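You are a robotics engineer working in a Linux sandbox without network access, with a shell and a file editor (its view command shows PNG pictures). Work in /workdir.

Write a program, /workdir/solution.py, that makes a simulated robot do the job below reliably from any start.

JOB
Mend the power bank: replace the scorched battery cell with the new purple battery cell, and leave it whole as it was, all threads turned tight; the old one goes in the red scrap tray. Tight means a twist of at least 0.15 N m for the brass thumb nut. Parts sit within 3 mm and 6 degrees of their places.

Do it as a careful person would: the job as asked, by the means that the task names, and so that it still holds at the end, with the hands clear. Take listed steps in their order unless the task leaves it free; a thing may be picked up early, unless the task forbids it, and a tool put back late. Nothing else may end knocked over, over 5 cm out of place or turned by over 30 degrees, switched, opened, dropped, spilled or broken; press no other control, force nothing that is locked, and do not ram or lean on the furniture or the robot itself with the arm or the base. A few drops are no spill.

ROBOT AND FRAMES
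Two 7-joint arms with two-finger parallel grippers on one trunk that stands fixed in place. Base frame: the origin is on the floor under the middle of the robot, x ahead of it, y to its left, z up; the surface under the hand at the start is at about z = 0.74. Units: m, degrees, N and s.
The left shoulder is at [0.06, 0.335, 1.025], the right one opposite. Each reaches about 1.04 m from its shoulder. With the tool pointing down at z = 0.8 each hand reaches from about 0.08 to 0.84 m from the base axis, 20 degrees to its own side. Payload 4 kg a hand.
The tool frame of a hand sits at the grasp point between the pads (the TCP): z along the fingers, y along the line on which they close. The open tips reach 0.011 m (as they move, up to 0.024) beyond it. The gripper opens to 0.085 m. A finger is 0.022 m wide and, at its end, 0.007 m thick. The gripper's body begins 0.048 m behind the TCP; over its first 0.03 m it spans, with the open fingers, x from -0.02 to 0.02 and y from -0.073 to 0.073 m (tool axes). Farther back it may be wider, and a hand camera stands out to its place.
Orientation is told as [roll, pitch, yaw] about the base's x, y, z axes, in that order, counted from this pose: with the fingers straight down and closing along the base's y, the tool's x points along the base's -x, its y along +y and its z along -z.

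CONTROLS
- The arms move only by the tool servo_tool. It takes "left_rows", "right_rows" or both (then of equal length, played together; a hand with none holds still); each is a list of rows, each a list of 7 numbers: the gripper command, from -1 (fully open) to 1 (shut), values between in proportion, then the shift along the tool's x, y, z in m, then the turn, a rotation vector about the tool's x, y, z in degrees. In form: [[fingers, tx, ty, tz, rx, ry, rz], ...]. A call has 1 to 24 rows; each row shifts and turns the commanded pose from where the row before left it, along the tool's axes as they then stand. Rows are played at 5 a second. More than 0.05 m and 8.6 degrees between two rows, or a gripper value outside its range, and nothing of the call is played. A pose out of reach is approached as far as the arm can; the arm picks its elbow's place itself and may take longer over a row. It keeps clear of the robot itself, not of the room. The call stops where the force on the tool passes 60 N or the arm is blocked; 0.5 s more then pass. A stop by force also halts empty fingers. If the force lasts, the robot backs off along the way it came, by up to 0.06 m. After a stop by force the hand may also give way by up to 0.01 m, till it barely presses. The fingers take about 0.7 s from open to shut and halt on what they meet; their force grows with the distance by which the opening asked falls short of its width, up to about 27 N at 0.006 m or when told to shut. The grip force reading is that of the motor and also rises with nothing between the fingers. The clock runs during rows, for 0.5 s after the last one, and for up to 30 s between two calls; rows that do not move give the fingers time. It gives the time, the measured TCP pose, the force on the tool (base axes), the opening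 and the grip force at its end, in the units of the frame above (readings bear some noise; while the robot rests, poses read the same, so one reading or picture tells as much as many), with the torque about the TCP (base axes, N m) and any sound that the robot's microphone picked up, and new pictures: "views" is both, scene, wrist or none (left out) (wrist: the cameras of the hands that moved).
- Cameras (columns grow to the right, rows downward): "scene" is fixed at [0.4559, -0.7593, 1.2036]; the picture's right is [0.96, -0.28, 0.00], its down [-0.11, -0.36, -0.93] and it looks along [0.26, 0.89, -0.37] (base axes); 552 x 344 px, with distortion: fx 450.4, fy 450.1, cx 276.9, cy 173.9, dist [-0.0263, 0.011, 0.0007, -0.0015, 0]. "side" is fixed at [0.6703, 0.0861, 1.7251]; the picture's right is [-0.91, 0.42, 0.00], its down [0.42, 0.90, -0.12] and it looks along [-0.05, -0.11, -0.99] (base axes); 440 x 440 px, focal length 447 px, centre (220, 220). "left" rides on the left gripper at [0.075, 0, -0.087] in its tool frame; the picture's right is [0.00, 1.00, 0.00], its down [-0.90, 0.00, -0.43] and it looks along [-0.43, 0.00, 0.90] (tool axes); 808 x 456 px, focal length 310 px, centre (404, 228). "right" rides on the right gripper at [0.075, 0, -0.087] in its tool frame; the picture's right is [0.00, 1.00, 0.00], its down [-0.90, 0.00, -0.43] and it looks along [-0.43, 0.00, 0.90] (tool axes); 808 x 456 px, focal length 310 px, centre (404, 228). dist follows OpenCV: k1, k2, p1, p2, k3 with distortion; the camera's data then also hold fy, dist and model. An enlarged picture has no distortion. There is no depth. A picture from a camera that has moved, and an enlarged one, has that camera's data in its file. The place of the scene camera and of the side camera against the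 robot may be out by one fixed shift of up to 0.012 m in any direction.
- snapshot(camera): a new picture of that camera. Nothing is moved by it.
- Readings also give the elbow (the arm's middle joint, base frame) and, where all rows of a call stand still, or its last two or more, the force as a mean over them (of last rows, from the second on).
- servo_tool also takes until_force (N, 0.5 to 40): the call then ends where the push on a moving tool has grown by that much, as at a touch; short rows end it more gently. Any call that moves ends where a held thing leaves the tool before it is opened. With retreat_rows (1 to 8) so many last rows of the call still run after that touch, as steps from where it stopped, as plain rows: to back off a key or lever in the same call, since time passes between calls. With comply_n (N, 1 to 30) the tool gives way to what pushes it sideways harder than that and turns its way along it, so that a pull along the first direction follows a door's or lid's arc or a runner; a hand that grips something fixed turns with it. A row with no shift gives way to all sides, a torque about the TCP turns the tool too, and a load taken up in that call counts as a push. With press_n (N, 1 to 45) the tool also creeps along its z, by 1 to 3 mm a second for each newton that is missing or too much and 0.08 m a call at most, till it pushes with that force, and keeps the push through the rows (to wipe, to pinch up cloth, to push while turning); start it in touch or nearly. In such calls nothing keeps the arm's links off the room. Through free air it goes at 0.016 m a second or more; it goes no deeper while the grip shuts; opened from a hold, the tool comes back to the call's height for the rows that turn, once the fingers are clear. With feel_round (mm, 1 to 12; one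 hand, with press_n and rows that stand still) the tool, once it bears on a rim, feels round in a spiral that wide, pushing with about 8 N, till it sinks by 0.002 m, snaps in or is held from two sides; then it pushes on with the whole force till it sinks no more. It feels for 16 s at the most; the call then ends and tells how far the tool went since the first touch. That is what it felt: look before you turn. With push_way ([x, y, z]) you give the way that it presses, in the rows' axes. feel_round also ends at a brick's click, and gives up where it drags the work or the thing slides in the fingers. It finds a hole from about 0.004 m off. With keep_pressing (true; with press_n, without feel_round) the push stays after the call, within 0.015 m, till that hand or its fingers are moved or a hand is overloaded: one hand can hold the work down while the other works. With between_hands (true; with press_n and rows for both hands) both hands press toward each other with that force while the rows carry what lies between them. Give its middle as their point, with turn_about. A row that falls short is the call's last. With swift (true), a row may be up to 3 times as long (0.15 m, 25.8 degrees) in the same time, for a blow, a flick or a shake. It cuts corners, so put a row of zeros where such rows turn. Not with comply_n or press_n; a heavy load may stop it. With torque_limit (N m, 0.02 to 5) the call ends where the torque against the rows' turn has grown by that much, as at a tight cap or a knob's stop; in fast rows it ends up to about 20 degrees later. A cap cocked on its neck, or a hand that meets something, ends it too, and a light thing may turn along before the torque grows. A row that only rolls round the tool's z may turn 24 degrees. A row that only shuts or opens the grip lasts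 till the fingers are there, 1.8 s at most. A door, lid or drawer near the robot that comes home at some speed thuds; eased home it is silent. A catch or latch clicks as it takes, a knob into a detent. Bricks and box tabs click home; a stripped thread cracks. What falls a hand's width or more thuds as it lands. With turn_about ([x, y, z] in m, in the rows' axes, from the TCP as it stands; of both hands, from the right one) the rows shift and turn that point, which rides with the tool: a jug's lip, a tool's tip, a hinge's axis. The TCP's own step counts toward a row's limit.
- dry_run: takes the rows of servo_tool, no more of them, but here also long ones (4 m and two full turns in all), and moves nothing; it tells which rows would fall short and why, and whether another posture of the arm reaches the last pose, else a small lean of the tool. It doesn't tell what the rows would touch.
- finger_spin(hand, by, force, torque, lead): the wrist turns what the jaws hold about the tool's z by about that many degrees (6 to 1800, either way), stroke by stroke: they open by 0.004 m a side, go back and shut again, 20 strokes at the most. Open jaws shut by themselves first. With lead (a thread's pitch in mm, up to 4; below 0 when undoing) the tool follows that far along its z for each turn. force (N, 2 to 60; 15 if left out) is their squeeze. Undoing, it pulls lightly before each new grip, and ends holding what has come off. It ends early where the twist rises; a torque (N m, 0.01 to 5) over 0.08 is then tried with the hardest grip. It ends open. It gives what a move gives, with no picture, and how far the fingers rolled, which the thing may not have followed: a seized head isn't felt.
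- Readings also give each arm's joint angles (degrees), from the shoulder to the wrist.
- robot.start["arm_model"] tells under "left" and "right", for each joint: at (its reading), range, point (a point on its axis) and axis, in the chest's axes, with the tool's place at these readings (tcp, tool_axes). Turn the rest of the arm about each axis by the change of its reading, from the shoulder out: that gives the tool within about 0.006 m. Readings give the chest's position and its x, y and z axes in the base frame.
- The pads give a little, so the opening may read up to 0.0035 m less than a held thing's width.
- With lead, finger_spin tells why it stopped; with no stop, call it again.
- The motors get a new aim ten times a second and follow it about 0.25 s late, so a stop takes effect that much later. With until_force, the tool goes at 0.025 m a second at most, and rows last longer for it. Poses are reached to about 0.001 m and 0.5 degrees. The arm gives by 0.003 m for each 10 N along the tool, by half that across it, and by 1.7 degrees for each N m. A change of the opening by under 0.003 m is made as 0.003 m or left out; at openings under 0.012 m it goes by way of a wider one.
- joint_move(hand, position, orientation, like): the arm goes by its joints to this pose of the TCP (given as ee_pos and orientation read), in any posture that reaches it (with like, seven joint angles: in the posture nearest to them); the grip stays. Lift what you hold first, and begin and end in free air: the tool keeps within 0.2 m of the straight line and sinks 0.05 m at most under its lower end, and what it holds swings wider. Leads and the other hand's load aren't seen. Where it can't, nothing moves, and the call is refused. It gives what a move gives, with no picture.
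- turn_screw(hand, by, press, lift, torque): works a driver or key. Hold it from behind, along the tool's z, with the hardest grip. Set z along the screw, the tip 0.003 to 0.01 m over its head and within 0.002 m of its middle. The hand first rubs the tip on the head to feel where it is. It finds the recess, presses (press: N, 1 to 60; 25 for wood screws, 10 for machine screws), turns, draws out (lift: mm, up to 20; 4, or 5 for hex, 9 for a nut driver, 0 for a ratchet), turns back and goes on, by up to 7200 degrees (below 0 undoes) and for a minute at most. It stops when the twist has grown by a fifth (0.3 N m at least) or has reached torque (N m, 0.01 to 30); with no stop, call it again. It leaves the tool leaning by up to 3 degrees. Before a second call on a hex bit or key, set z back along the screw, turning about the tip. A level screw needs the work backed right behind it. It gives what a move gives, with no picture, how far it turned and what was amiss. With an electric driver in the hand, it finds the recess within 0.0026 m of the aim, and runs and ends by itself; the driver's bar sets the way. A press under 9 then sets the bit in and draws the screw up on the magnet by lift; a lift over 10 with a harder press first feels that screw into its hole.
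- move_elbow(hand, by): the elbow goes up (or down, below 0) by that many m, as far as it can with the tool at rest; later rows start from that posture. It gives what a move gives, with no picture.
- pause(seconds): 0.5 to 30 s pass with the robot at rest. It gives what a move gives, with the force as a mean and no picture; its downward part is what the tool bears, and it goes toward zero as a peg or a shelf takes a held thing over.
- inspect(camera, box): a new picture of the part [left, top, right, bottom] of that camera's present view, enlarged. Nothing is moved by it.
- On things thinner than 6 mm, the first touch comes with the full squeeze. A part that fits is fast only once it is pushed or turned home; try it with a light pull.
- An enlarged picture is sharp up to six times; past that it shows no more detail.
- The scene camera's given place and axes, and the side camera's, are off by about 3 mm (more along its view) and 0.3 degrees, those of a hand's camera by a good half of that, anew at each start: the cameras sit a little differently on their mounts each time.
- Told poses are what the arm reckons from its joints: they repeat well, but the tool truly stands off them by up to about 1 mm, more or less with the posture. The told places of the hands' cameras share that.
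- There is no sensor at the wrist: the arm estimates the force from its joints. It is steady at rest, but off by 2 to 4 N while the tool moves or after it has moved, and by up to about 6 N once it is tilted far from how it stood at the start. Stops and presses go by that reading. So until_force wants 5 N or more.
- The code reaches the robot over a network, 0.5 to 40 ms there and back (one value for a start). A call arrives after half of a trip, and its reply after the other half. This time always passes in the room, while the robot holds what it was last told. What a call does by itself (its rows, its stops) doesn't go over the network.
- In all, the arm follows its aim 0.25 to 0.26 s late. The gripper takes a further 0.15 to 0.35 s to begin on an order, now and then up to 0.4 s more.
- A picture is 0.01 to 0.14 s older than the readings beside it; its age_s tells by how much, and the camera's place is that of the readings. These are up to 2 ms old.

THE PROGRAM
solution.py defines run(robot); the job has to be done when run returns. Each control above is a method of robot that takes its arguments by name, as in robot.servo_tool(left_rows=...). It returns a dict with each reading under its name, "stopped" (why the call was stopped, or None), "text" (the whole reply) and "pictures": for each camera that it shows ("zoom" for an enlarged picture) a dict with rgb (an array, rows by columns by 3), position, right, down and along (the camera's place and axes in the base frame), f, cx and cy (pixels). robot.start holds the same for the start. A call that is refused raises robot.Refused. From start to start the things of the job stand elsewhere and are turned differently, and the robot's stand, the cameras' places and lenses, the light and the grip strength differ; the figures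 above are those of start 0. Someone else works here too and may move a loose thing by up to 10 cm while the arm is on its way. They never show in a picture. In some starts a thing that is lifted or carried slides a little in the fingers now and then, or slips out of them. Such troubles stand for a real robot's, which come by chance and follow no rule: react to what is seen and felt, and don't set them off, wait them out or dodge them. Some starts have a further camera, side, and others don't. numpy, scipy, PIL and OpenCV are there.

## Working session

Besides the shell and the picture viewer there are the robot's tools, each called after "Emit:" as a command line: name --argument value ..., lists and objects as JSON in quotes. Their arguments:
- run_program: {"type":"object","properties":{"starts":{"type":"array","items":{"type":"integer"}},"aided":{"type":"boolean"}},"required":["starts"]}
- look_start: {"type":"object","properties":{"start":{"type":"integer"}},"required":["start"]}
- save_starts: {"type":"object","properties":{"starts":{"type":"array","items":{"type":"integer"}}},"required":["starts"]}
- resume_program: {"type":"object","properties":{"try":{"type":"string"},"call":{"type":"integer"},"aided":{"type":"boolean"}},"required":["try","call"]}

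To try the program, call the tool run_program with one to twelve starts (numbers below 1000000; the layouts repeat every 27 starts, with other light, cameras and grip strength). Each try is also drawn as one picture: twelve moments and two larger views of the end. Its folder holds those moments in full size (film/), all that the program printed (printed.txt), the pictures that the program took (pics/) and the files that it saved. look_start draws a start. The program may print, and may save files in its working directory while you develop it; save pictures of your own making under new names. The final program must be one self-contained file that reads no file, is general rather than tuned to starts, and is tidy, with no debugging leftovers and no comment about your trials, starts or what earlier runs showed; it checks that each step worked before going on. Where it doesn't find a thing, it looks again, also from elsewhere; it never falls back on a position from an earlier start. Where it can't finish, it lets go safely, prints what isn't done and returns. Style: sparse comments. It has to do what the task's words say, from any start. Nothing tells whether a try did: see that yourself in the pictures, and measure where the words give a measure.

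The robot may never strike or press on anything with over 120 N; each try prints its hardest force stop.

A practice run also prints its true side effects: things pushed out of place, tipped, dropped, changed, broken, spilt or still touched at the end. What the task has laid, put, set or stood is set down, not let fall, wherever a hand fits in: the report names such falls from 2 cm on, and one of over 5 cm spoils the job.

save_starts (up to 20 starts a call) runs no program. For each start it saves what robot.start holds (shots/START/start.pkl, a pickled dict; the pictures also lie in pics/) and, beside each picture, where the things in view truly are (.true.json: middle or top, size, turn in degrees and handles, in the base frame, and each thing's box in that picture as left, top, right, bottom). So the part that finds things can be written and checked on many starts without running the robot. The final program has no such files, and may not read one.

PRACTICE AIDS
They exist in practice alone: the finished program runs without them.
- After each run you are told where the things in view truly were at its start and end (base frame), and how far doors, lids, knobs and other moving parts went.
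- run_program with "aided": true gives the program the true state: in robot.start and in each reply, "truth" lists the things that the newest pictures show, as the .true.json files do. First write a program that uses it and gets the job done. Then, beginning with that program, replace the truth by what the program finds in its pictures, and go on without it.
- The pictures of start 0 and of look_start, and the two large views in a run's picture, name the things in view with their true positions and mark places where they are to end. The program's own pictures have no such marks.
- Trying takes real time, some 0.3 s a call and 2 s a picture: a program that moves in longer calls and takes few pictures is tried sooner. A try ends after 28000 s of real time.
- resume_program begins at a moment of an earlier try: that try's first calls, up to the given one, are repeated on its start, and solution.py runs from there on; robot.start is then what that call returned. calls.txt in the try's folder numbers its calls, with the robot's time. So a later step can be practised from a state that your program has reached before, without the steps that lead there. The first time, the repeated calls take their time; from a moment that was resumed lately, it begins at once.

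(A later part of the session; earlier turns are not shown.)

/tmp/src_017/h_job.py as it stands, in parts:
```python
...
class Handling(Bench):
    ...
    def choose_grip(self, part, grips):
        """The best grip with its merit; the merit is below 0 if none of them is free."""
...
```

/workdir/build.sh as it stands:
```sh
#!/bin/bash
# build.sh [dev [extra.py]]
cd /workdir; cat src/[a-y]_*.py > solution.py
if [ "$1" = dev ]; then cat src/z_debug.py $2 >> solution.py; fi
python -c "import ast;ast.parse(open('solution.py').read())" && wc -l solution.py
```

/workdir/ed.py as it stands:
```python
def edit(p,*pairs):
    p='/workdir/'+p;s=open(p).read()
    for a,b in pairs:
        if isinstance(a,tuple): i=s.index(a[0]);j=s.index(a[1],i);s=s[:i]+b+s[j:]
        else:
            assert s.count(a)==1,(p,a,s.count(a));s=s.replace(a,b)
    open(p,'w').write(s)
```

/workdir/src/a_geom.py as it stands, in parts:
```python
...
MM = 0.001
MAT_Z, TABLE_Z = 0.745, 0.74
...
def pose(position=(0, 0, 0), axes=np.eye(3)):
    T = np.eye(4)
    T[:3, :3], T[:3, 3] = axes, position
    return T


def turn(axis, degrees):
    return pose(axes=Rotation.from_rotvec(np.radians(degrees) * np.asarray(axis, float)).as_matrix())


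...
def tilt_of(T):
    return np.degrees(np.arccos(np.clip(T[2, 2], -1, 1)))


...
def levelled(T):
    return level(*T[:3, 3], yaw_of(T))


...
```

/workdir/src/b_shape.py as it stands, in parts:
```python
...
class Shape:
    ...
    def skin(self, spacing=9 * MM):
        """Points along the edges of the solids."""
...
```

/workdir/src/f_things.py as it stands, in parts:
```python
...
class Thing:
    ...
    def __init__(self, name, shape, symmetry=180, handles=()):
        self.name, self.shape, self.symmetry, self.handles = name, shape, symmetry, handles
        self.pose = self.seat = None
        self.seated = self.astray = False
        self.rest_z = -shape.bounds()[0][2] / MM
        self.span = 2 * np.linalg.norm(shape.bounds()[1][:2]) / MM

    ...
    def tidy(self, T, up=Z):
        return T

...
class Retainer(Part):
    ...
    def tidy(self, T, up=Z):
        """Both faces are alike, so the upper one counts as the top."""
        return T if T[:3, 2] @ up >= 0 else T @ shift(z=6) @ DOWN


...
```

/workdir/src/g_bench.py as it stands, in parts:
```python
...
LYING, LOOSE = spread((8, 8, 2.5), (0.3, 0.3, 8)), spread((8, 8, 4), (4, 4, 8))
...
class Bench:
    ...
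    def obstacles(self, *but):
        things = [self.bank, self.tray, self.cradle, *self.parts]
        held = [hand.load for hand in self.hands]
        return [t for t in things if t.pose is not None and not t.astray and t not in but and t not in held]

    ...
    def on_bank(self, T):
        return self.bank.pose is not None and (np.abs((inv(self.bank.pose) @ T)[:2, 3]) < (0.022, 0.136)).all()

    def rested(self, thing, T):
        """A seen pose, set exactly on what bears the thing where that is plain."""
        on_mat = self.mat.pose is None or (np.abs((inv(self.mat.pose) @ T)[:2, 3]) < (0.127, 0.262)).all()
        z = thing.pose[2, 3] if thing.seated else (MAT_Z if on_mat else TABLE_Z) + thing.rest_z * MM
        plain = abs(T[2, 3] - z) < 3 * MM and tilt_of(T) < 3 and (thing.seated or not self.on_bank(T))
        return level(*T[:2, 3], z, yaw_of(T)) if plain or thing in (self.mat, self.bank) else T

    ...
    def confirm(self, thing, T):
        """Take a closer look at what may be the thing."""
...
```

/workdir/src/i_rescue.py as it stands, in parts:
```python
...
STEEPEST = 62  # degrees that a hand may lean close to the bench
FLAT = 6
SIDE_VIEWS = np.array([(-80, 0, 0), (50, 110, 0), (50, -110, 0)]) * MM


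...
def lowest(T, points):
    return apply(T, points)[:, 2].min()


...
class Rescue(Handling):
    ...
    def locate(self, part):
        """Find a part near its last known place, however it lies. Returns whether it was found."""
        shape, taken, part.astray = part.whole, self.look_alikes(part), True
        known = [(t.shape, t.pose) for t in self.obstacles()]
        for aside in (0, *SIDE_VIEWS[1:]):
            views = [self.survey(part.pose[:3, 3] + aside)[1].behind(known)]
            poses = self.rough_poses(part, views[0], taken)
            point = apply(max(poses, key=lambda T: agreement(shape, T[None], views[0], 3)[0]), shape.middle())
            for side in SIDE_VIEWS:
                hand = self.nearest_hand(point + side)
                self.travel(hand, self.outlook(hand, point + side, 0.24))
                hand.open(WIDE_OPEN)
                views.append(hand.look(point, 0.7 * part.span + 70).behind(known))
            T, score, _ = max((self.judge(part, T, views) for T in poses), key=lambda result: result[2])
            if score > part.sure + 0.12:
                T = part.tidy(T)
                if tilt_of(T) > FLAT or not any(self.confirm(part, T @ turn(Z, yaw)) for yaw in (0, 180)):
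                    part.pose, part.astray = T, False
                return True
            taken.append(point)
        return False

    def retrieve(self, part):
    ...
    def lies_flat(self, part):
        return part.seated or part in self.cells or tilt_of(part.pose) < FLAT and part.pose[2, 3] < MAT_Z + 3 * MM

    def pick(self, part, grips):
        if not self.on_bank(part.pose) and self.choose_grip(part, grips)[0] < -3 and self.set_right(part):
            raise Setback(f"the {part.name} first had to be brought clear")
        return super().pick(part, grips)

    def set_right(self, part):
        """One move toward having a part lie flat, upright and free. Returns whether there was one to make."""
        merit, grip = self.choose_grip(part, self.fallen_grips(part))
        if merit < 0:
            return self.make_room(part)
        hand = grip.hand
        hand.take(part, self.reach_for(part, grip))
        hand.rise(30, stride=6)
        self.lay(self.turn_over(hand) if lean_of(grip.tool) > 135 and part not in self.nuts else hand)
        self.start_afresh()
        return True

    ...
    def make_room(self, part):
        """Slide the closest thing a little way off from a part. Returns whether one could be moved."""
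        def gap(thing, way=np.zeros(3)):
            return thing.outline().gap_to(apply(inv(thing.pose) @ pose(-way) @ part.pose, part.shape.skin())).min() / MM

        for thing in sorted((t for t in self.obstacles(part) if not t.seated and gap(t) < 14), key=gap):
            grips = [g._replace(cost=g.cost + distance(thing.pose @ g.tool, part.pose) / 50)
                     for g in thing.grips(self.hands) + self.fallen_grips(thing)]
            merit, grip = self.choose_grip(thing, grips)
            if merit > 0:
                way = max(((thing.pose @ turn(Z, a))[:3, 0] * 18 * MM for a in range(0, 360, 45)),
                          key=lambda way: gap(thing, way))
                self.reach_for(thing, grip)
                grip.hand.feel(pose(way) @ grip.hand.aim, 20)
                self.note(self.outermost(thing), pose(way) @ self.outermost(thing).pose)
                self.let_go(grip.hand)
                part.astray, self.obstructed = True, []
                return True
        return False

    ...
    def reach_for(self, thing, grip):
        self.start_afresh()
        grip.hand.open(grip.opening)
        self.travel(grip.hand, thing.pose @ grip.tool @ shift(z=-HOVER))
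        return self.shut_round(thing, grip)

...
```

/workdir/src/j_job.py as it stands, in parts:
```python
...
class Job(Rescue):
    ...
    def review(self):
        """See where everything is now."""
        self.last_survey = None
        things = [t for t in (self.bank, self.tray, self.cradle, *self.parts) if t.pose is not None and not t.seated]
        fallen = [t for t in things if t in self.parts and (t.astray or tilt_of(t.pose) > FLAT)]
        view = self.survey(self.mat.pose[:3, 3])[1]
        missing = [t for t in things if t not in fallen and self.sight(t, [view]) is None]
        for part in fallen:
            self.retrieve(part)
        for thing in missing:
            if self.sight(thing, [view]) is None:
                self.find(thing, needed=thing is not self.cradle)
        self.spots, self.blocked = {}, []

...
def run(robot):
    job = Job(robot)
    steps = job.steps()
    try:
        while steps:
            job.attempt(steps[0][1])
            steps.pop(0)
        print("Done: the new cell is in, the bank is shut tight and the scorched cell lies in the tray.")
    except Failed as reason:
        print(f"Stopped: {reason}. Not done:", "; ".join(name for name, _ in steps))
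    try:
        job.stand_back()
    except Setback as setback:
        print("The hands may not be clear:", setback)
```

```bash
cd /workdir
python - <<'E'
from ed import edit
edit('src/i_rescue.py',
('''                T = part.tidy(T)
                if tilt_of(T) > FLAT or not any(self.confirm(part, T @ turn(Z, yaw)) for yaw in (0, 180)):
                    part.pose, part.astray = T, False
                return True
            taken.append(point)
        return False
''','''                self.accept(part, part.tidy(T))
                return True
            taken.append(point)
        return False

    def accept(self, part, T):
        """Note a fallen part's pose. One that lies flat is measured more finely, and told end from end."""
        part.pose, part.astray = T, False
        guesses = [self.rested(part, levelled(T)) @ turn(Z, yaw) for yaw in (0, 180) if tilt_of(T) < FLAT]
        if any(self.confirm(part, guess) for guess in guesses) and not self.lies_flat(part):
            part.pose = T
'''),
('''        if not self.on_bank(part.pose) and self.choose_grip(part, grips)[0] < -3 and self.set_right(part):
''','''        merit = self.choose_grip(part, grips)[0]
        if merit < -3 and not self.on_bank(part.pose) and self.set_right(part, max(merit + 3, TIGHTEST)):
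'''),
('''    def set_right(self, part):''','''    def set_right(self, part, least=TIGHTEST):'''),
('''        if merit < 0:
            return self.make_room(part)
''','''        if merit < 0 and self.make_room(part):
            return True
        if merit < least:
            return False
'''),
('''FLAT = 6
''','''FLAT = 6
TIGHTEST = -12  # the least merit of a grip that is still tried
'''),
('''        for thing in sorted((t for t in self.obstacles(part) if not t.seated and gap(t) < 14), key=gap):
''','''        if lowest(part.pose, part.shape.skin()) > MAT_Z + 8 * MM:
            return False
        close = [t for t in self.obstacles(part) if not t.seated and t.slides < 2 and gap(t) < 14]
        for thing in sorted(close, key=gap):
'''),
('''                self.reach_for(thing, grip)
''','''                self.reach_for(thing, grip)
                thing.slides += thing not in self.parts
'''))
edit('src/f_things.py',('''        self.seated = self.astray = False
''','''        self.seated = self.astray = False
        self.slides = 0
'''))
edit('src/j_job.py',
('''        fallen = [t for t in things if t in self.parts and (t.astray or tilt_of(t.pose) > FLAT)]
''','''        fallen = [t for t in self.parts if t in things and (t.astray or tilt_of(t.pose) > FLAT or not self.lies_flat(t))]
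'''),
('''    except Failed as reason:
        print(f"Stopped''','''    except Exception as reason:
        print(f"Stopped'''))
E
cat src/a_geom.py src/b_shape.py | head -130; awk 'length>120' src/[a-j]_*.py
```

```text
"""Swap the scorched cell of the power bank for the new one and close the bank again.

Every thing is found in the hand cameras by fitting its edges. Shapes are given in mm in the
thing's own frame: x across, y along (the cells' plus ends point to -y), z up.
"""
import collections
import copy
import functools
import itertools

import cv2
import numpy as np
from scipy.spatial.transform import Rotation

MM = 0.001
MAT_Z, TABLE_Z = 0.745, 0.74
X, Y, Z = np.eye(3)


class Setback(Exception):
    """A step went wrong and may be tried again."""


class Failed(Exception):
    """The job cannot go on."""


# ---------------------------------------------------------------- poses

def pose(position=(0, 0, 0), axes=np.eye(3)):
    T = np.eye(4)
    T[:3, :3], T[:3, 3] = axes, position
    return T


def turn(axis, degrees):
    return pose(axes=Rotation.from_rotvec(np.radians(degrees) * np.asarray(axis, float)).as_matrix())


def shift(x=0.0, y=0.0, z=0.0):
    """A shift given in mm."""
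    return pose(np.array([x, y, z], float) * MM)


def twist(v):
    return pose(v[:3], Rotation.from_rotvec(v[3:]).as_matrix())


def untwist(T):
    return np.r_[T[:3, 3], Rotation.from_matrix(T[:3, :3]).as_rotvec()]


def inv(T):
    return pose(-T[:3, :3].T @ T[:3, 3], T[:3, :3].T)


def apply(T, points):
    return np.asarray(points) @ T[:3, :3].T + T[:3, 3]


def unit(v):
    return np.asarray(v, float) / max(np.linalg.norm(v), 1e-9)


def wrap(degrees):
    return (degrees + 180) % 360 - 180


def yaw_of(T):
    """Heading of a thing or a hand, from its y axis."""
    return np.degrees(np.arctan2(-T[0, 1], T[1, 1]))


def tilt_of(T):
    return np.degrees(np.arccos(np.clip(T[2, 2], -1, 1)))


def level(x, y, z, yaw=0.0):
    return pose((x, y, z)) @ turn(Z, yaw)


def levelled(T):
    return level(*T[:3, 3], yaw_of(T))


def raised(T, mm):
    return shift(z=mm) @ T


def at_least(T, height):
    return raised(T, max(0, height - T[2, 3]) / MM)


def distance(A, B):
    return np.linalg.norm(A[:3, 3] - B[:3, 3]) / MM


def alike(A, B):
    return distance(A, B) < 6 and (np.abs(A[:3, :3].T @ B[:3, :3]).diagonal() > 0.96).all()


def height_over(A, B):
    return (A[2, 3] - B[2, 3]) / MM


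def spread(mm, degrees):
    return np.r_[np.broadcast_to(mm, 3) * MM, np.radians(np.broadcast_to(degrees, 3))]


DOWN = turn(Y, 180)


# ---------------------------------------------------------------- shapes

class Shape:
    """Edges and colours to look for, and the solid boxes that take up room."""

    def __init__(self, spacing=2.5):
        self.spacing = spacing
        self.marks = np.zeros((0, 5, 3))  # point, tangent, normals of the two faces that meet there, size of the detail
        self.solids = np.zeros((0, 2, 3))
        self.rods, self.patches = [], []

    def _add(self, points, tangents, face=(0, 0, 0), other_face=None, size=100):
        other_face = face if other_face is None else other_face
        columns = np.broadcast_arrays(points * MM, tangents, face, other_face, size * MM)
        self.marks = np.vstack([self.marks, np.stack(columns, 1)])

    def line(self, a, b, spacing=None, **details):
        a, b = np.array(a, float), np.array(b, float)
        fallen = [t for t in self.parts if t in things and (t.astray or tilt_of(t.pose) > FLAT or not self.lies_flat(t))]
```

```bash
cd /workdir && python - <<'E'
from ed import edit
edit('src/j_job.py',
('''        fallen = [t for t in self.parts if t in things and (t.astray or tilt_of(t.pose) > FLAT or not self.lies_flat(t))]
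''','''        fallen = [t for t in things if t in self.parts
                  and (t.astray or tilt_of(t.pose) > FLAT or not self.lies_flat(t))]
'''))
E
./build.sh && for k in 3 17; do timeout 250 python fake.py $k 2>&1 | tail -2 | cut -c1-200; done; ./build.sh dev; rm -rf old/src_040; cp -r src old/src_040; df -h /workdir | tail -1; cat sm.sh
```

```text
2128 solution.py
   grip nut 7.4 left cost 0.0 yaw/lean 180 [-0. -0.  0.] 35.4 0.0s
   time 865 pics 73 max stretch 0.727
   grip nut 7.4 left cost 0.0 yaw/lean 180 [-0. -0.  0.] 35.4 0.0s
   time 862 pics 74 max stretch 0.722
2225 solution.py
/dev/vda        252G  1.9G   80G   3% /
#!/bin/bash
# sm.sh RUNPREFIX : one-line summaries
for d in /workdir/runs/$1*; do echo == $(basename $d); grep -E '!!|-> (lower|looks_seated|tighten|feel_in)|>> (put_on|load_cell|screw_on|take_off|scrap)|Traceback' $d/log.txt | sed -E 's/^\[ *[0-9]+ +[0-9.]+\] *//' | grep -vE '^!! (bring_home|close_on|set_down|park|take_bear|check_hold|pull_cell|press_bank)' | tr '\n' ';' | sed 's/-> lower /L/g; s/-> looks_seated /off/g; s/>> //g; s/-> //g; s/take_off /-/g; s/put_on /+/g'; echo; done
```

Emit:
run_program --starts '[150,151,152,153,154,155,156,157,158,159,160,161]'

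```text
start 150: the program ran to its end; ended at 1037 s after 578 calls; force stops 0; side effects: none; picture: runs/040_start150/film.png
truly, at the start (base frame, m): power bank cover middle [0.605, 0.11, 0.766], turned -90.0 degrees; purple battery cell middle [0.726, -0.106, 0.755], turned 177.0 degrees; brass thumb nut middle [0.605, 0.231, 0.79], turned -90.0 degrees; brass thumb nut middle [0.605, -0.011, 0.79], turned -90.0 degrees; red scrap tray inside top [0.71, 0.181, 0.749], turned -178.0 degrees; power bank middle [0.605, 0.11, 0.77], turned -90.0 degrees; cell cradle middle [0.675, -0.09, 0.75], turned -90.0 degrees; red scrap tray middle [0.71, 0.181, 0.758], turned -178.0 degrees; blue work mat middle [0.615, 0.11, 0.742], turned -90.0 degrees
truly, at the end (base frame, m): power bank cover middle [0.605, 0.109, 0.766], turned -91.0 degrees; purple battery cell middle [0.606, 0.11, 0.758], turned -91.0 degrees; brass thumb nut middle [0.608, 0.231, 0.79], turned -100.0 degrees; brass thumb nut middle [0.604, -0.011, 0.79], turned -160.0 degrees; scorched battery cell middle [0.708, 0.182, 0.758], turned -178.0 degrees; red scrap tray inside top [0.71, 0.181, 0.749], turned -178.0 degrees; power bank middle [0.606, 0.11, 0.77], turned -91.0 degrees; blue work mat middle [0.615, 0.11, 0.742], turned -90.0 degrees; red scrap tray middle [0.71, 0.181, 0.758], turned -178.0 degrees
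Setback: the board is not where it was
Done: the new cell is in, the bank is shut tight and the scorched cell lies in the tray.

start 151: the program ran to its end; ended at 1139 s after 675 calls; force stops 0; side effects: none; picture: runs/040_start151/film.png
truly, at the start (base frame, m): power bank cover middle [0.605, -0.09, 0.766], turned -90.0 degrees; purple battery cell middle [0.738, -0.186, 0.754], turned 154.0 degrees; brass thumb nut middle [0.605, 0.031, 0.79], turned -90.0 degrees; brass thumb nut middle [0.605, -0.211, 0.79], turned -90.0 degrees; red scrap tray inside top [0.627, 0.121, 0.749], turned 17.0 degrees; power bank middle [0.605, -0.09, 0.77], turned -90.0 degrees; blue work mat middle [0.615, -0.09, 0.742], turned -90.0 degrees; cell cradle middle [0.675, -0.29, 0.75], turned -90.0 degrees; red scrap tray middle [0.627, 0.121, 0.758], turned 17.0 degrees
truly, at the end (base frame, m): power bank cover middle [0.605, -0.09, 0.766], turned -90.0 degrees; purple battery cell middle [0.605, -0.09, 0.758], turned -90.0 degrees; brass thumb nut middle [0.605, 0.031, 0.79], turned 124.0 degrees; brass thumb nut middle [0.604, -0.211, 0.79], turned -145.0 degrees; scorched battery cell middle [0.627, 0.121, 0.758], turned 167.0 degrees; red scrap tray inside top [0.627, 0.121, 0.749], turned 17.0 degrees; cell cradle middle [0.675, -0.29, 0.75], turned -90.0 degrees; red scrap tray middle [0.627, 0.121, 0.758], turned 17.0 degrees; power bank middle [0.605, -0.09, 0.77], turned -90.0 degrees; blue work mat middle [0.615, -0.09, 0.742], turned -90.0 degrees
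Setback: the right hand does not reach its place
Done: the new cell is in, the bank is shut tight and the scorched cell lies in the tray.

start 152: the program ran to its end; ended at 1251 s after 675 calls; force stops 0; side effects: none; picture: runs/040_start152/film.png
truly, at the start (base frame, m): power bank cover middle [0.605, -0.09, 0.766], turned -90.0 degrees; purple battery cell middle [0.732, -0.278, 0.754], turned 26.0 degrees; brass thumb nut middle [0.605, 0.031, 0.79], turned -90.0 degrees; brass thumb nut middle [0.605, -0.211, 0.79], turned -90.0 degrees; red scrap tray inside top [0.708, -0.05, 0.749], turned 61.0 degrees; power bank middle [0.605, -0.09, 0.77], turned -90.0 degrees; blue work mat middle [0.615, -0.09, 0.742], turned -90.0 degrees; red scrap tray middle [0.708, -0.05, 0.758], turned 61.0 degrees; cell cradle middle [0.675, -0.29, 0.75], turned -90.0 degrees
truly, at the end (base frame, m): power bank cover middle [0.606, -0.089, 0.766], turned -90.0 degrees; purple battery cell middle [0.606, -0.089, 0.758], turned -90.0 degrees; brass thumb nut middle [0.606, 0.032, 0.79], turned 125.0 degrees; brass thumb nut middle [0.605, -0.21, 0.79], turned -152.0 degrees; scorched battery cell middle [0.708, -0.052, 0.758], turned -89.0 degrees; red scrap tray inside top [0.709, -0.05, 0.749], turned 61.0 degrees; cell cradle middle [0.675, -0.29, 0.75], turned -90.0 degrees; power bank middle [0.606, -0.089, 0.77], turned -90.0 degrees; blue work mat middle [0.615, -0.09, 0.742], turned -90.0 degrees
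Setback: the new cell does not go into its place
Setback: the board slipped from the fingers
Done: the new cell is in, the bank is shut tight and the scorched cell lies in the tray.

start 153: the program ran to its end; ended at 1018 s after 569 calls; force stops 0; side effects: none; picture: runs/040_start153/film.png
truly, at the start (base frame, m): power bank cover middle [0.555, 0.06, 0.766], turned -90.0 degrees; purple battery cell middle [0.625, -0.067, 0.754], turned 33.0 degrees; brass thumb nut middle [0.555, 0.181, 0.79], turned -90.0 degrees; brass thumb nut middle [0.555, -0.061, 0.79], turned -90.0 degrees; red scrap tray inside top [0.637, 0.25, 0.749], turned -90.0 degrees; cell cradle middle [0.625, -0.14, 0.75], turned -90.0 degrees; red scrap tray middle [0.637, 0.25, 0.758], turned -90.0 degrees; power bank middle [0.555, 0.06, 0.77], turned -90.0 degrees; blue work mat middle [0.565, 0.06, 0.742], turned -90.0 degrees
truly, at the end (base frame, m): power bank cover middle [0.554, 0.06, 0.766], turned -90.0 degrees; purple battery cell middle [0.554, 0.061, 0.758], turned -90.0 degrees; brass thumb nut middle [0.554, 0.182, 0.79], turned 115.0 degrees; brass thumb nut middle [0.554, -0.06, 0.79], turned 43.0 degrees; scorched battery cell middle [0.639, 0.25, 0.758], turned -120.0 degrees; red scrap tray inside top [0.637, 0.25, 0.749], turned -90.0 degrees; red scrap tray middle [0.637, 0.25, 0.758], turned -90.0 degrees; cell cradle middle [0.625, -0.14, 0.75], turned -90.0 degrees; power bank middle [0.554, 0.061, 0.77], turned -90.0 degrees; blue work mat middle [0.565, 0.06, 0.742], turned -90.0 degrees
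Done: the new cell is in, the bank is shut tight and the scorched cell lies in the tray.

start 154: the program ran to its end; ended at 1030 s after 561 calls; force stops 0; side effects: none; picture: runs/040_start154/film.png
truly, at the start (base frame, m): power bank cover middle [0.655, -0.09, 0.766], turned -90.0 degrees; purple battery cell middle [0.696, -0.327, 0.754], turned -16.0 degrees; brass thumb nut middle [0.655, 0.031, 0.79], turned -90.0 degrees; brass thumb nut middle [0.655, -0.211, 0.79], turned -90.0 degrees; red scrap tray inside top [0.761, 0.024, 0.749], turned -122.0 degrees; power bank middle [0.655, -0.09, 0.77], turned -90.0 degrees; blue work mat middle [0.665, -0.09, 0.742], turned -90.0 degrees; red scrap tray middle [0.761, 0.024, 0.758], turned -122.0 degrees
truly, at the end (base frame, m): power bank cover middle [0.655, -0.09, 0.766], turned -90.0 degrees; purple battery cell middle [0.656, -0.09, 0.758], turned -90.0 degrees; brass thumb nut middle [0.656, 0.031, 0.79], turned 99.0 degrees; brass thumb nut middle [0.656, -0.211, 0.79], turned -150.0 degrees; scorched battery cell middle [0.761, 0.022, 0.758], turned -77.0 degrees; red scrap tray inside top [0.762, 0.024, 0.749], turned -122.0 degrees; cell cradle middle [0.725, -0.29, 0.75], turned -90.0 degrees; power bank middle [0.656, -0.09, 0.77], turned -90.0 degrees
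Done: the new cell is in, the bank is shut tight and the scorched cell lies in the tray.

start 155: the program ran to its end; ended at 1041 s after 572 calls; force stops 0; side effects: none; picture: runs/040_start155/film.png
truly, at the start (base frame, m): power bank cover middle [0.555, 0.11, 0.766], turned -90.0 degrees; purple battery cell middle [0.676, -0.101, 0.754], turned 127.0 degrees; brass thumb nut middle [0.555, 0.231, 0.79], turned -90.0 degrees; brass thumb nut middle [0.555, -0.011, 0.79], turned -90.0 degrees; red scrap tray inside top [0.57, 0.312, 0.749], turned 2.0 degrees; red scrap tray middle [0.57, 0.312, 0.758], turned 2.0 degrees; power bank middle [0.555, 0.11, 0.77], turned -90.0 degrees; blue work mat middle [0.565, 0.11, 0.742], turned -90.0 degrees; cell cradle middle [0.625, -0.09, 0.75], turned -90.0 degrees
truly, at the end (base frame, m): power bank cover middle [0.555, 0.11, 0.766], turned -90.0 degrees; purple battery cell middle [0.555, 0.111, 0.758], turned -90.0 degrees; brass thumb nut middle [0.554, 0.232, 0.79], turned -58.0 degrees; brass thumb nut middle [0.556, -0.01, 0.79], turned -162.0 degrees; scorched battery cell middle [0.567, 0.312, 0.758], turned -178.0 degrees; red scrap tray inside top [0.571, 0.312, 0.749], turned 2.0 degrees; red scrap tray middle [0.571, 0.312, 0.758], turned 2.0 degrees; power bank middle [0.555, 0.111, 0.77], turned -90.0 degrees; blue work mat middle [0.566, 0.11, 0.742], turned -90.0 degrees; cell cradle middle [0.625, -0.09, 0.75], turned -90.0 degrees
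Setback: the scorched cell does not lie where it was put
Done: the new cell is in, the bank is shut tight and the scorched cell lies in the tray.

start 156: the program ran to its end; ended at 1014 s after 556 calls; force stops 0; side effects: none; picture: runs/040_start156/film.png
truly, at the start (base frame, m): power bank cover middle [0.605, -0.04, 0.766], turned -90.0 degrees; purple battery cell middle [0.608, -0.24, 0.754], turned -70.0 degrees; brass thumb nut middle [0.605, 0.081, 0.79], turned -90.0 degrees; brass thumb nut middle [0.605, -0.161, 0.79], turned -90.0 degrees; red scrap tray inside top [0.687, 0.15, 0.749], turned -90.0 degrees; red scrap tray middle [0.687, 0.15, 0.758], turned -90.0 degrees; power bank middle [0.605, -0.04, 0.77], turned -90.0 degrees; cell cradle middle [0.675, -0.24, 0.75], turned -90.0 degrees; blue work mat middle [0.615, -0.04, 0.742], turned -90.0 degrees
truly, at the end (base frame, m): power bank cover middle [0.605, -0.039, 0.766], turned -89.0 degrees; purple battery cell middle [0.605, -0.039, 0.758], turned -90.0 degrees; brass thumb nut middle [0.604, 0.082, 0.79], turned 114.0 degrees; brass thumb nut middle [0.605, -0.16, 0.79], turned -156.0 degrees; scorched battery cell middle [0.685, 0.153, 0.758], turned -120.0 degrees; red scrap tray inside top [0.687, 0.15, 0.749], turned -90.0 degrees; cell cradle middle [0.675, -0.24, 0.75], turned -90.0 degrees; red scrap tray middle [0.687, 0.15, 0.758], turned -90.0 degrees
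Done: the new cell is in, the bank is shut tight and the scorched cell lies in the tray.

start 157: the program ran to its end; ended at 1449 s after 742 calls; force stops 0; side effects: none; picture: runs/040_start157/film.png
truly, at the start (base frame, m): power bank cover middle [0.655, -0.04, 0.766], turned -90.0 degrees; purple battery cell middle [0.837, -0.147, 0.749], turned 78.0 degrees; brass thumb nut middle [0.655, 0.081, 0.79], turned -90.0 degrees; brass thumb nut middle [0.655, -0.161, 0.79], turned -90.0 degrees; red scrap tray inside top [0.737, 0.15, 0.749], turned -90.0 degrees; red scrap tray middle [0.737, 0.15, 0.758], turned -90.0 degrees; cell cradle middle [0.725, -0.24, 0.75], turned -90.0 degrees; power bank middle [0.655, -0.04, 0.77], turned -90.0 degrees; blue work mat middle [0.665, -0.04, 0.742], turned -90.0 degrees
truly, at the end (base frame, m): power bank cover middle [0.655, -0.039, 0.766], turned -89.0 degrees; purple battery cell middle [0.655, -0.039, 0.758], turned -90.0 degrees; brass thumb nut middle [0.655, 0.082, 0.79], turned -69.0 degrees; brass thumb nut middle [0.656, -0.16, 0.79], turned -144.0 degrees; scorched battery cell middle [0.736, 0.153, 0.758], turned -90.0 degrees; red scrap tray inside top [0.737, 0.15, 0.749], turned -90.0 degrees; cell cradle middle [0.725, -0.24, 0.75], turned -90.0 degrees
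Setback: the cover is not where it was
Setback: the cover first had to be brought clear
Setback: the nut slipped from the fingers
Setback: the nut slipped from the fingers
Setback: the left arm was stopped: stopped in row 12 (left hand): the arm was blocked (upper arm on something outside); the commanded pose is now the measured one
Setback: the left arm was stopped: stopped in row 4 (left hand): the arm was blocked (upper arm on something outside); the commanded pose is now the measured one
Done: the new cell is in, the bank is shut tight and the scorched cell lies in the tray.

start 158: the program ran to its end; ended at 1107 s after 601 calls; force stops 0; side effects: none; picture: runs/040_start158/film.png
truly, at the start (base frame, m): power bank cover middle [0.655, 0.06, 0.766], turned -90.0 degrees; purple battery cell middle [0.79, -0.18, 0.754], turned 6.0 degrees; brass thumb nut middle [0.655, 0.181, 0.79], turned -90.0 degrees; brass thumb nut middle [0.655, -0.061, 0.79], turned -90.0 degrees; red scrap tray inside top [0.57, 0.181, 0.749], turned 84.0 degrees; red scrap tray middle [0.57, 0.181, 0.758], turned 84.0 degrees; power bank middle [0.655, 0.06, 0.77], turned -90.0 degrees; blue work mat middle [0.665, 0.06, 0.742], turned -90.0 degrees; cell cradle middle [0.725, -0.14, 0.75], turned -90.0 degrees
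truly, at the end (base frame, m): power bank cover middle [0.649, 0.061, 0.766], turned -91.0 degrees; purple battery cell middle [0.649, 0.062, 0.758], turned -91.0 degrees; brass thumb nut middle [0.652, 0.183, 0.79], turned 90.0 degrees; brass thumb nut middle [0.647, -0.059, 0.79], turned -158.0 degrees; scorched battery cell middle [0.571, 0.179, 0.758], turned -126.0 degrees; red scrap tray inside top [0.571, 0.181, 0.749], turned 84.0 degrees; red scrap tray middle [0.571, 0.181, 0.758], turned 84.0 degrees; cell cradle middle [0.725, -0.14, 0.75], turned -90.0 degrees
Setback: the new cell is not where it was
Done: the new cell is in, the bank is shut tight and the scorched cell lies in the tray.

start 159: the program ran to its end; ended at 515 s after 220 calls; force stops 0; side effects: none; picture: runs/040_start159/film.png
truly, at the start (base frame, m): power bank cover middle [0.705, -0.04, 0.766], turned -90.0 degrees; purple battery cell middle [0.693, -0.207, 0.754], turned 161.0 degrees; brass thumb nut middle [0.705, 0.081, 0.79], turned -90.0 degrees; brass thumb nut middle [0.705, -0.161, 0.79], turned -90.0 degrees; red scrap tray inside top [0.711, 0.179, 0.749], turned 52.0 degrees; red scrap tray middle [0.711, 0.179, 0.758], turned 52.0 degrees; power bank middle [0.705, -0.04, 0.77], turned -90.0 degrees; blue work mat middle [0.715, -0.04, 0.742], turned -90.0 degrees
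truly, at the end (base frame, m): cell retainer middle [0.606, -0.215, 0.756], turned 91.0 degrees; charge board middle [0.64, -0.12, 0.748], turned -90.0 degrees; power bank cover middle [0.616, 0.088, 0.762], turned -90.0 degrees; purple battery cell middle [0.705, 0.031, 0.758], turned -90.0 degrees; purple battery cell middle [0.643, -0.239, 0.754], turned -135.0 degrees; purple battery cell middle [0.704, -0.111, 0.758], turned -90.0 degrees; brass thumb nut middle [0.748, 0.128, 0.751], turned -131.0 degrees; brass thumb nut middle [0.677, -0.271, 0.751], turned -132.0 degrees; scorched battery cell middle [0.704, -0.04, 0.758], turned -90.0 degrees; red scrap tray inside top [0.711, 0.179, 0.749], turned 52.0 degrees; red scrap tray middle [0.711, 0.179, 0.758], turned 52.0 degrees; cell cradle middle [0.775, -0.24, 0.75], turned -90.0 degrees
Setback: something is in the way of the retainer
Setback: something is in the way of the retainer
Setback: something is in the way of the retainer
Setback: something is in the way of the retainer
Setback: something is in the way of the retainer
Setback: something is in the way of the retainer
Setback: something is in the way of the retainer
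Setback: something is in the way of the retainer
Stopped: too many setbacks. Not done: take the retainer off; find the scorched cell; put the scorched cell in the tray; put the new cell in; put the retainer back; put the board back; put the cover back; screw a nut on tight; screw a nut on tight

start 160: the program ran to its end; ended at 1061 s after 581 calls; force stops 0; side effects: none; picture: runs/040_start160/film.png
truly, at the start (base frame, m): power bank cover middle [0.605, -0.09, 0.766], turned -90.0 degrees; purple battery cell middle [0.725, -0.237, 0.754], turned -70.0 degrees; brass thumb nut middle [0.605, 0.031, 0.79], turned -90.0 degrees; brass thumb nut middle [0.605, -0.211, 0.79], turned -90.0 degrees; red scrap tray inside top [0.687, 0.1, 0.749], turned -90.0 degrees; cell cradle middle [0.675, -0.29, 0.75], turned -90.0 degrees; red scrap tray middle [0.687, 0.1, 0.758], turned -90.0 degrees; power bank middle [0.605, -0.09, 0.77], turned -90.0 degrees; blue work mat middle [0.615, -0.09, 0.742], turned -90.0 degrees
truly, at the end (base frame, m): power bank cover middle [0.604, -0.089, 0.766], turned -89.0 degrees; purple battery cell middle [0.604, -0.09, 0.758], turned -90.0 degrees; brass thumb nut middle [0.603, 0.031, 0.79], turned 128.0 degrees; brass thumb nut middle [0.605, -0.211, 0.79], turned -154.0 degrees; scorched battery cell middle [0.688, 0.1, 0.758], turned -90.0 degrees; red scrap tray inside top [0.687, 0.1, 0.749], turned -90.0 degrees; cell cradle middle [0.675, -0.29, 0.75], turned -90.0 degrees; power bank middle [0.604, -0.09, 0.77], turned -90.0 degrees; blue work mat middle [0.615, -0.09, 0.742], turned -90.0 degrees
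Done: the new cell is in, the bank is shut tight and the scorched cell lies in the tray.

start 161: the program ran to its end; ended at 1200 s after 682 calls; force stops 0; side effects: none; picture: runs/040_start161/film.png
truly, at the start (base frame, m): power bank cover middle [0.555, -0.04, 0.766], turned -90.0 degrees; purple battery cell middle [0.705, -0.258, 0.752], turned 24.0 degrees; brass thumb nut middle [0.555, 0.081, 0.79], turned -90.0 degrees; brass thumb nut middle [0.555, -0.161, 0.79], turned -90.0 degrees; red scrap tray inside top [0.637, 0.15, 0.749], turned -90.0 degrees; cell cradle middle [0.625, -0.24, 0.75], turned -90.0 degrees; power bank middle [0.555, -0.04, 0.77], turned -90.0 degrees; blue work mat middle [0.565, -0.04, 0.742], turned -90.0 degrees; red scrap tray middle [0.637, 0.15, 0.758], turned -90.0 degrees
truly, at the end (base frame, m): power bank cover middle [0.555, -0.041, 0.766], turned -90.0 degrees; purple battery cell middle [0.555, -0.041, 0.758], turned -90.0 degrees; brass thumb nut middle [0.554, 0.08, 0.79], turned 110.0 degrees; brass thumb nut middle [0.556, -0.162, 0.79], turned -161.0 degrees; scorched battery cell middle [0.635, 0.152, 0.758], turned 120.0 degrees; red scrap tray inside top [0.637, 0.15, 0.749], turned -90.0 degrees; cell cradle middle [0.625, -0.24, 0.75], turned -90.0 degrees; red scrap tray middle [0.637, 0.15, 0.758], turned -90.0 degrees; power bank middle [0.555, -0.041, 0.77], turned -89.0 degrees; blue work mat middle [0.565, -0.04, 0.742], turned -90.0 degrees
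Setback: the new cell does not go into its place
Setback: the nut slipped from the fingers
Done: the new cell is in, the bank is shut tight and the scorched cell lies in the tray.
```

```bash
cd /workdir; grep -n '>> take_off retainer' runs/040_start159/log.txt | head -2; awk '/>> take_off retainer/{f=1} f' runs/040_start159/log.txt | cut -c1-200 | head -64
```

```text
242:[ 178  451.7] >> take_off retainer
[ 178  451.7] >> take_off retainer
[ 178  451.7] >> choose_grip retainer
[ 178  451.7]    grip 5.2 right [  0.     0.    23.81 180.     0.    90.  ] 35
[ 178  451.7] >> close_on retainer
[ 178  451.7] >> choose_grip retainer
[ 178  451.7]    grip 5.2 right [  0.     0.    23.81 180.     0.    90.  ] 35
[ 179  453.2]    R servo_ 1  [ 640.5 -120.   820.5] [0.2, 0.0, 180.0] F [-0.3, 0.2, -1.5] gap 33.9 q7 -9.4    
[ 180  456.5]    R servo_ 14  [703.9 -39.8 841.9] [0.0, -0.2, -89.9] F [-0.3, 0.5, -2.6] gap 33.9 q7 66.1    
[ 182  456.5] fit#46 bank pic [26, 27] play 9 score 0.82 [704.15 -40.56 744.98   0.04  -0.02  -0.05] moved [-0.58 -0.29 -0.02  0.04 -0.02 -0.  ]  0.4s
[ 183  458.1]    R servo_ 3  [703.5 -40.1 816.8] [0.0, -0.2, -90.0] F [0.5, 0.8, -2.7] gap 33.9 q7 66.0    
[ 184  459.0]    R servo_ 2  [703.3 -40.8 816.7] [0.1, -0.2, -90.0] F [0.4, 0.9, -2.4] gap 33.9 q7 66.1    
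[ 185  459.9]    R servo_ 2  [704.5 -40.8 816.2] [0.0, -0.2, -90.0] F [0.3, 0.7, -2.3] gap 33.9 q7 66.1    
[ 186  460.8]    R servo_ 2  [704.6 -40.8 816.5] [0.1, -0.2, -90.0] F [0.3, 0.6, -2.4] gap 33.9 q7 66.1    
[ 187  463.1]    R servo_ 9 {'until_force': 6} [704.2 -40.6 791.3] [0.1, -0.2, -90.0] F [-0.7, 0.6, -2.1] gap 33.9 q7 66.0    
[ 188  464.4]    R servo_ 1  [704.2 -40.6 791.1] [0.1, -0.2, -89.5] F [-0.3, 0.8, -1.8] gap 24.1 q7 66.5    
[ 189  465.9]    R servo_ 5  [703.9 -41.  804.5] [0.1, -0.2, -89.5] F [-0.1, 0.5, -2.6] gap 24.1 q7 66.5    
[ 189  465.9] >> park right
[ 189  465.9] >> set_down right
[ 190  467.1]    R servo_ 3  [704.3 -40.6 826.3] [0.1, -0.2, -89.5] F [-0.5, -0.1, -2.8] gap 24.1 q7 66.5    
[ 191  470.4]    R servo_ 14  [ 609.4 -216.4  797.5] [0.0, -0.2, -89.5] F [-0.3, 0.2, -2.3] gap 24.1 q7 78.7    
[ 191  470.4] >> lower
[ 192  471.7]    R servo_ 10 {'until_force': 6} [ 609.9 -216.6  787.1] [0.1, -0.2, -89.5] F [-0.4, -0.6, -0.8] gap 24.1 q7 78.6 stopped in row 4 (right hand): TOUCH   
[ 192  471.7]    -> lower 18.29
[ 192  471.7] !! set_down something is in the way of the retainer
[ 192  471.7] !! park something is in the way of the retainer
[ 192  471.7] !! take_off something is in the way of the retainer
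[ 192  471.7] >> recover
[ 192  471.7] >> park right
[ 192  471.7] >> set_down right
[ 193  473.1]    R servo_ 4  [ 609.7 -216.5  825.9] [0.1, -0.2, -89.5] F [0.1, 1.1, -1.3] gap 24.1 q7 78.4    
[ 194  477.2]    R servo_ 18  [ 728.4 -279.4  797.4] [-0.3, -0.1, 179.8] F [0.7, 1.1, -1.1] gap 24.1 q7 4.6    
[ 194  477.2] >> lower
[ 195  478.9]    R servo_ 10 {'until_force': 6} [ 728.5 -279.3  781.1] [-0.2, -0.2, 179.9] F [0.1, 0.6, -0.7] gap 24.1 q7 4.7 stopped in row 6 (right hand): TOUCH   
[ 195  478.9]    -> lower 12.29
[ 195  478.9] !! set_down something is in the way of the retainer
[ 195  478.9] !! park something is in the way of the retainer
[ 195  478.9] !! recover something is in the way of the retainer
[ 195  478.9] >> recover
[ 195  478.9] >> park right
[ 195  478.9] >> set_down right
[ 196  480.1]    R servo_ 3  [ 728.9 -278.8  798.3] [-0.2, -0.1, 179.8] F [0.5, 0.8, -3.5] gap 24.1 q7 4.4    
[ 197  484.0]    R servo_ 17  [ 608.1 -215.2  798.1] [-0.2, 0.0, 90.2] F [0.6, -0.2, -2.1] gap 24.1 q7 -74.8    
[ 197  484.0] >> lower
[ 198  485.4]    R servo_ 10 {'until_force': 6} [ 608.9 -216.1  786. ] [-0.2, 0.0, 90.2] F [0.0, 0.4, -1.9] gap 24.1 q7 -74.3 stopped in row 5 (right hand): TOUCH   
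[ 198  485.4]    -> lower 17.19
[ 198  485.4] !! set_down something is in the way of the retainer
[ 198  485.4] !! park something is in the way of the retainer
[ 198  485.4] !! recover something is in the way of the retainer
[ 198  485.4] >> recover
[ 198  485.4] >> park right
[ 198  485.4] >> set_down right
[ 199  486.6]    R servo_ 3  [ 608.1 -215.2  799. ] [-0.2, 0.0, 90.2] F [0.3, 1.7, -2.1] gap 24.1 q7 -74.9    
[ 200  487.7]    R servo_ 3  [ 608.3 -215.2  798.6] [0.3, 0.0, 90.2] F [0.4, 1.4, -2.2] gap 24.1 q7 -75.1    
[ 200  487.7] >> lower
[ 201  489.2]    R servo_ 10 {'until_force': 6} [ 609.2 -215.5  784.5] [0.3, -0.1, 90.2] F [0.5, 1.4, -2.3] gap 24.1 q7 -74.6 stopped in row 5 (right hand): TOUCH   
[ 201  489.2]    -> lower 15.69
[ 201  489.2] !! set_down something is in the way of the retainer
[ 201  489.2] !! park something is in the way of the retainer
[ 201  489.2] !! recover something is in the way of the retainer
[ 201  489.2] >> recover
[ 201  489.2] >> park right
[ 201  489.2] >> set_down right
[ 202  490.4]    R servo_ 3  [ 608.4 -214.5  798.9] [0.2, 0.0, 90.2] F [0.0, 0.7, -3.1] gap 24.1 q7 -75.3    
[ 203  491.4]    R servo_ 3  [ 607.7 -214.9  799.1] [-0.2, 0.0, 90.2] F [-0.1, 0.4, -3.2] gap 24.1 q7 -75.1    
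```

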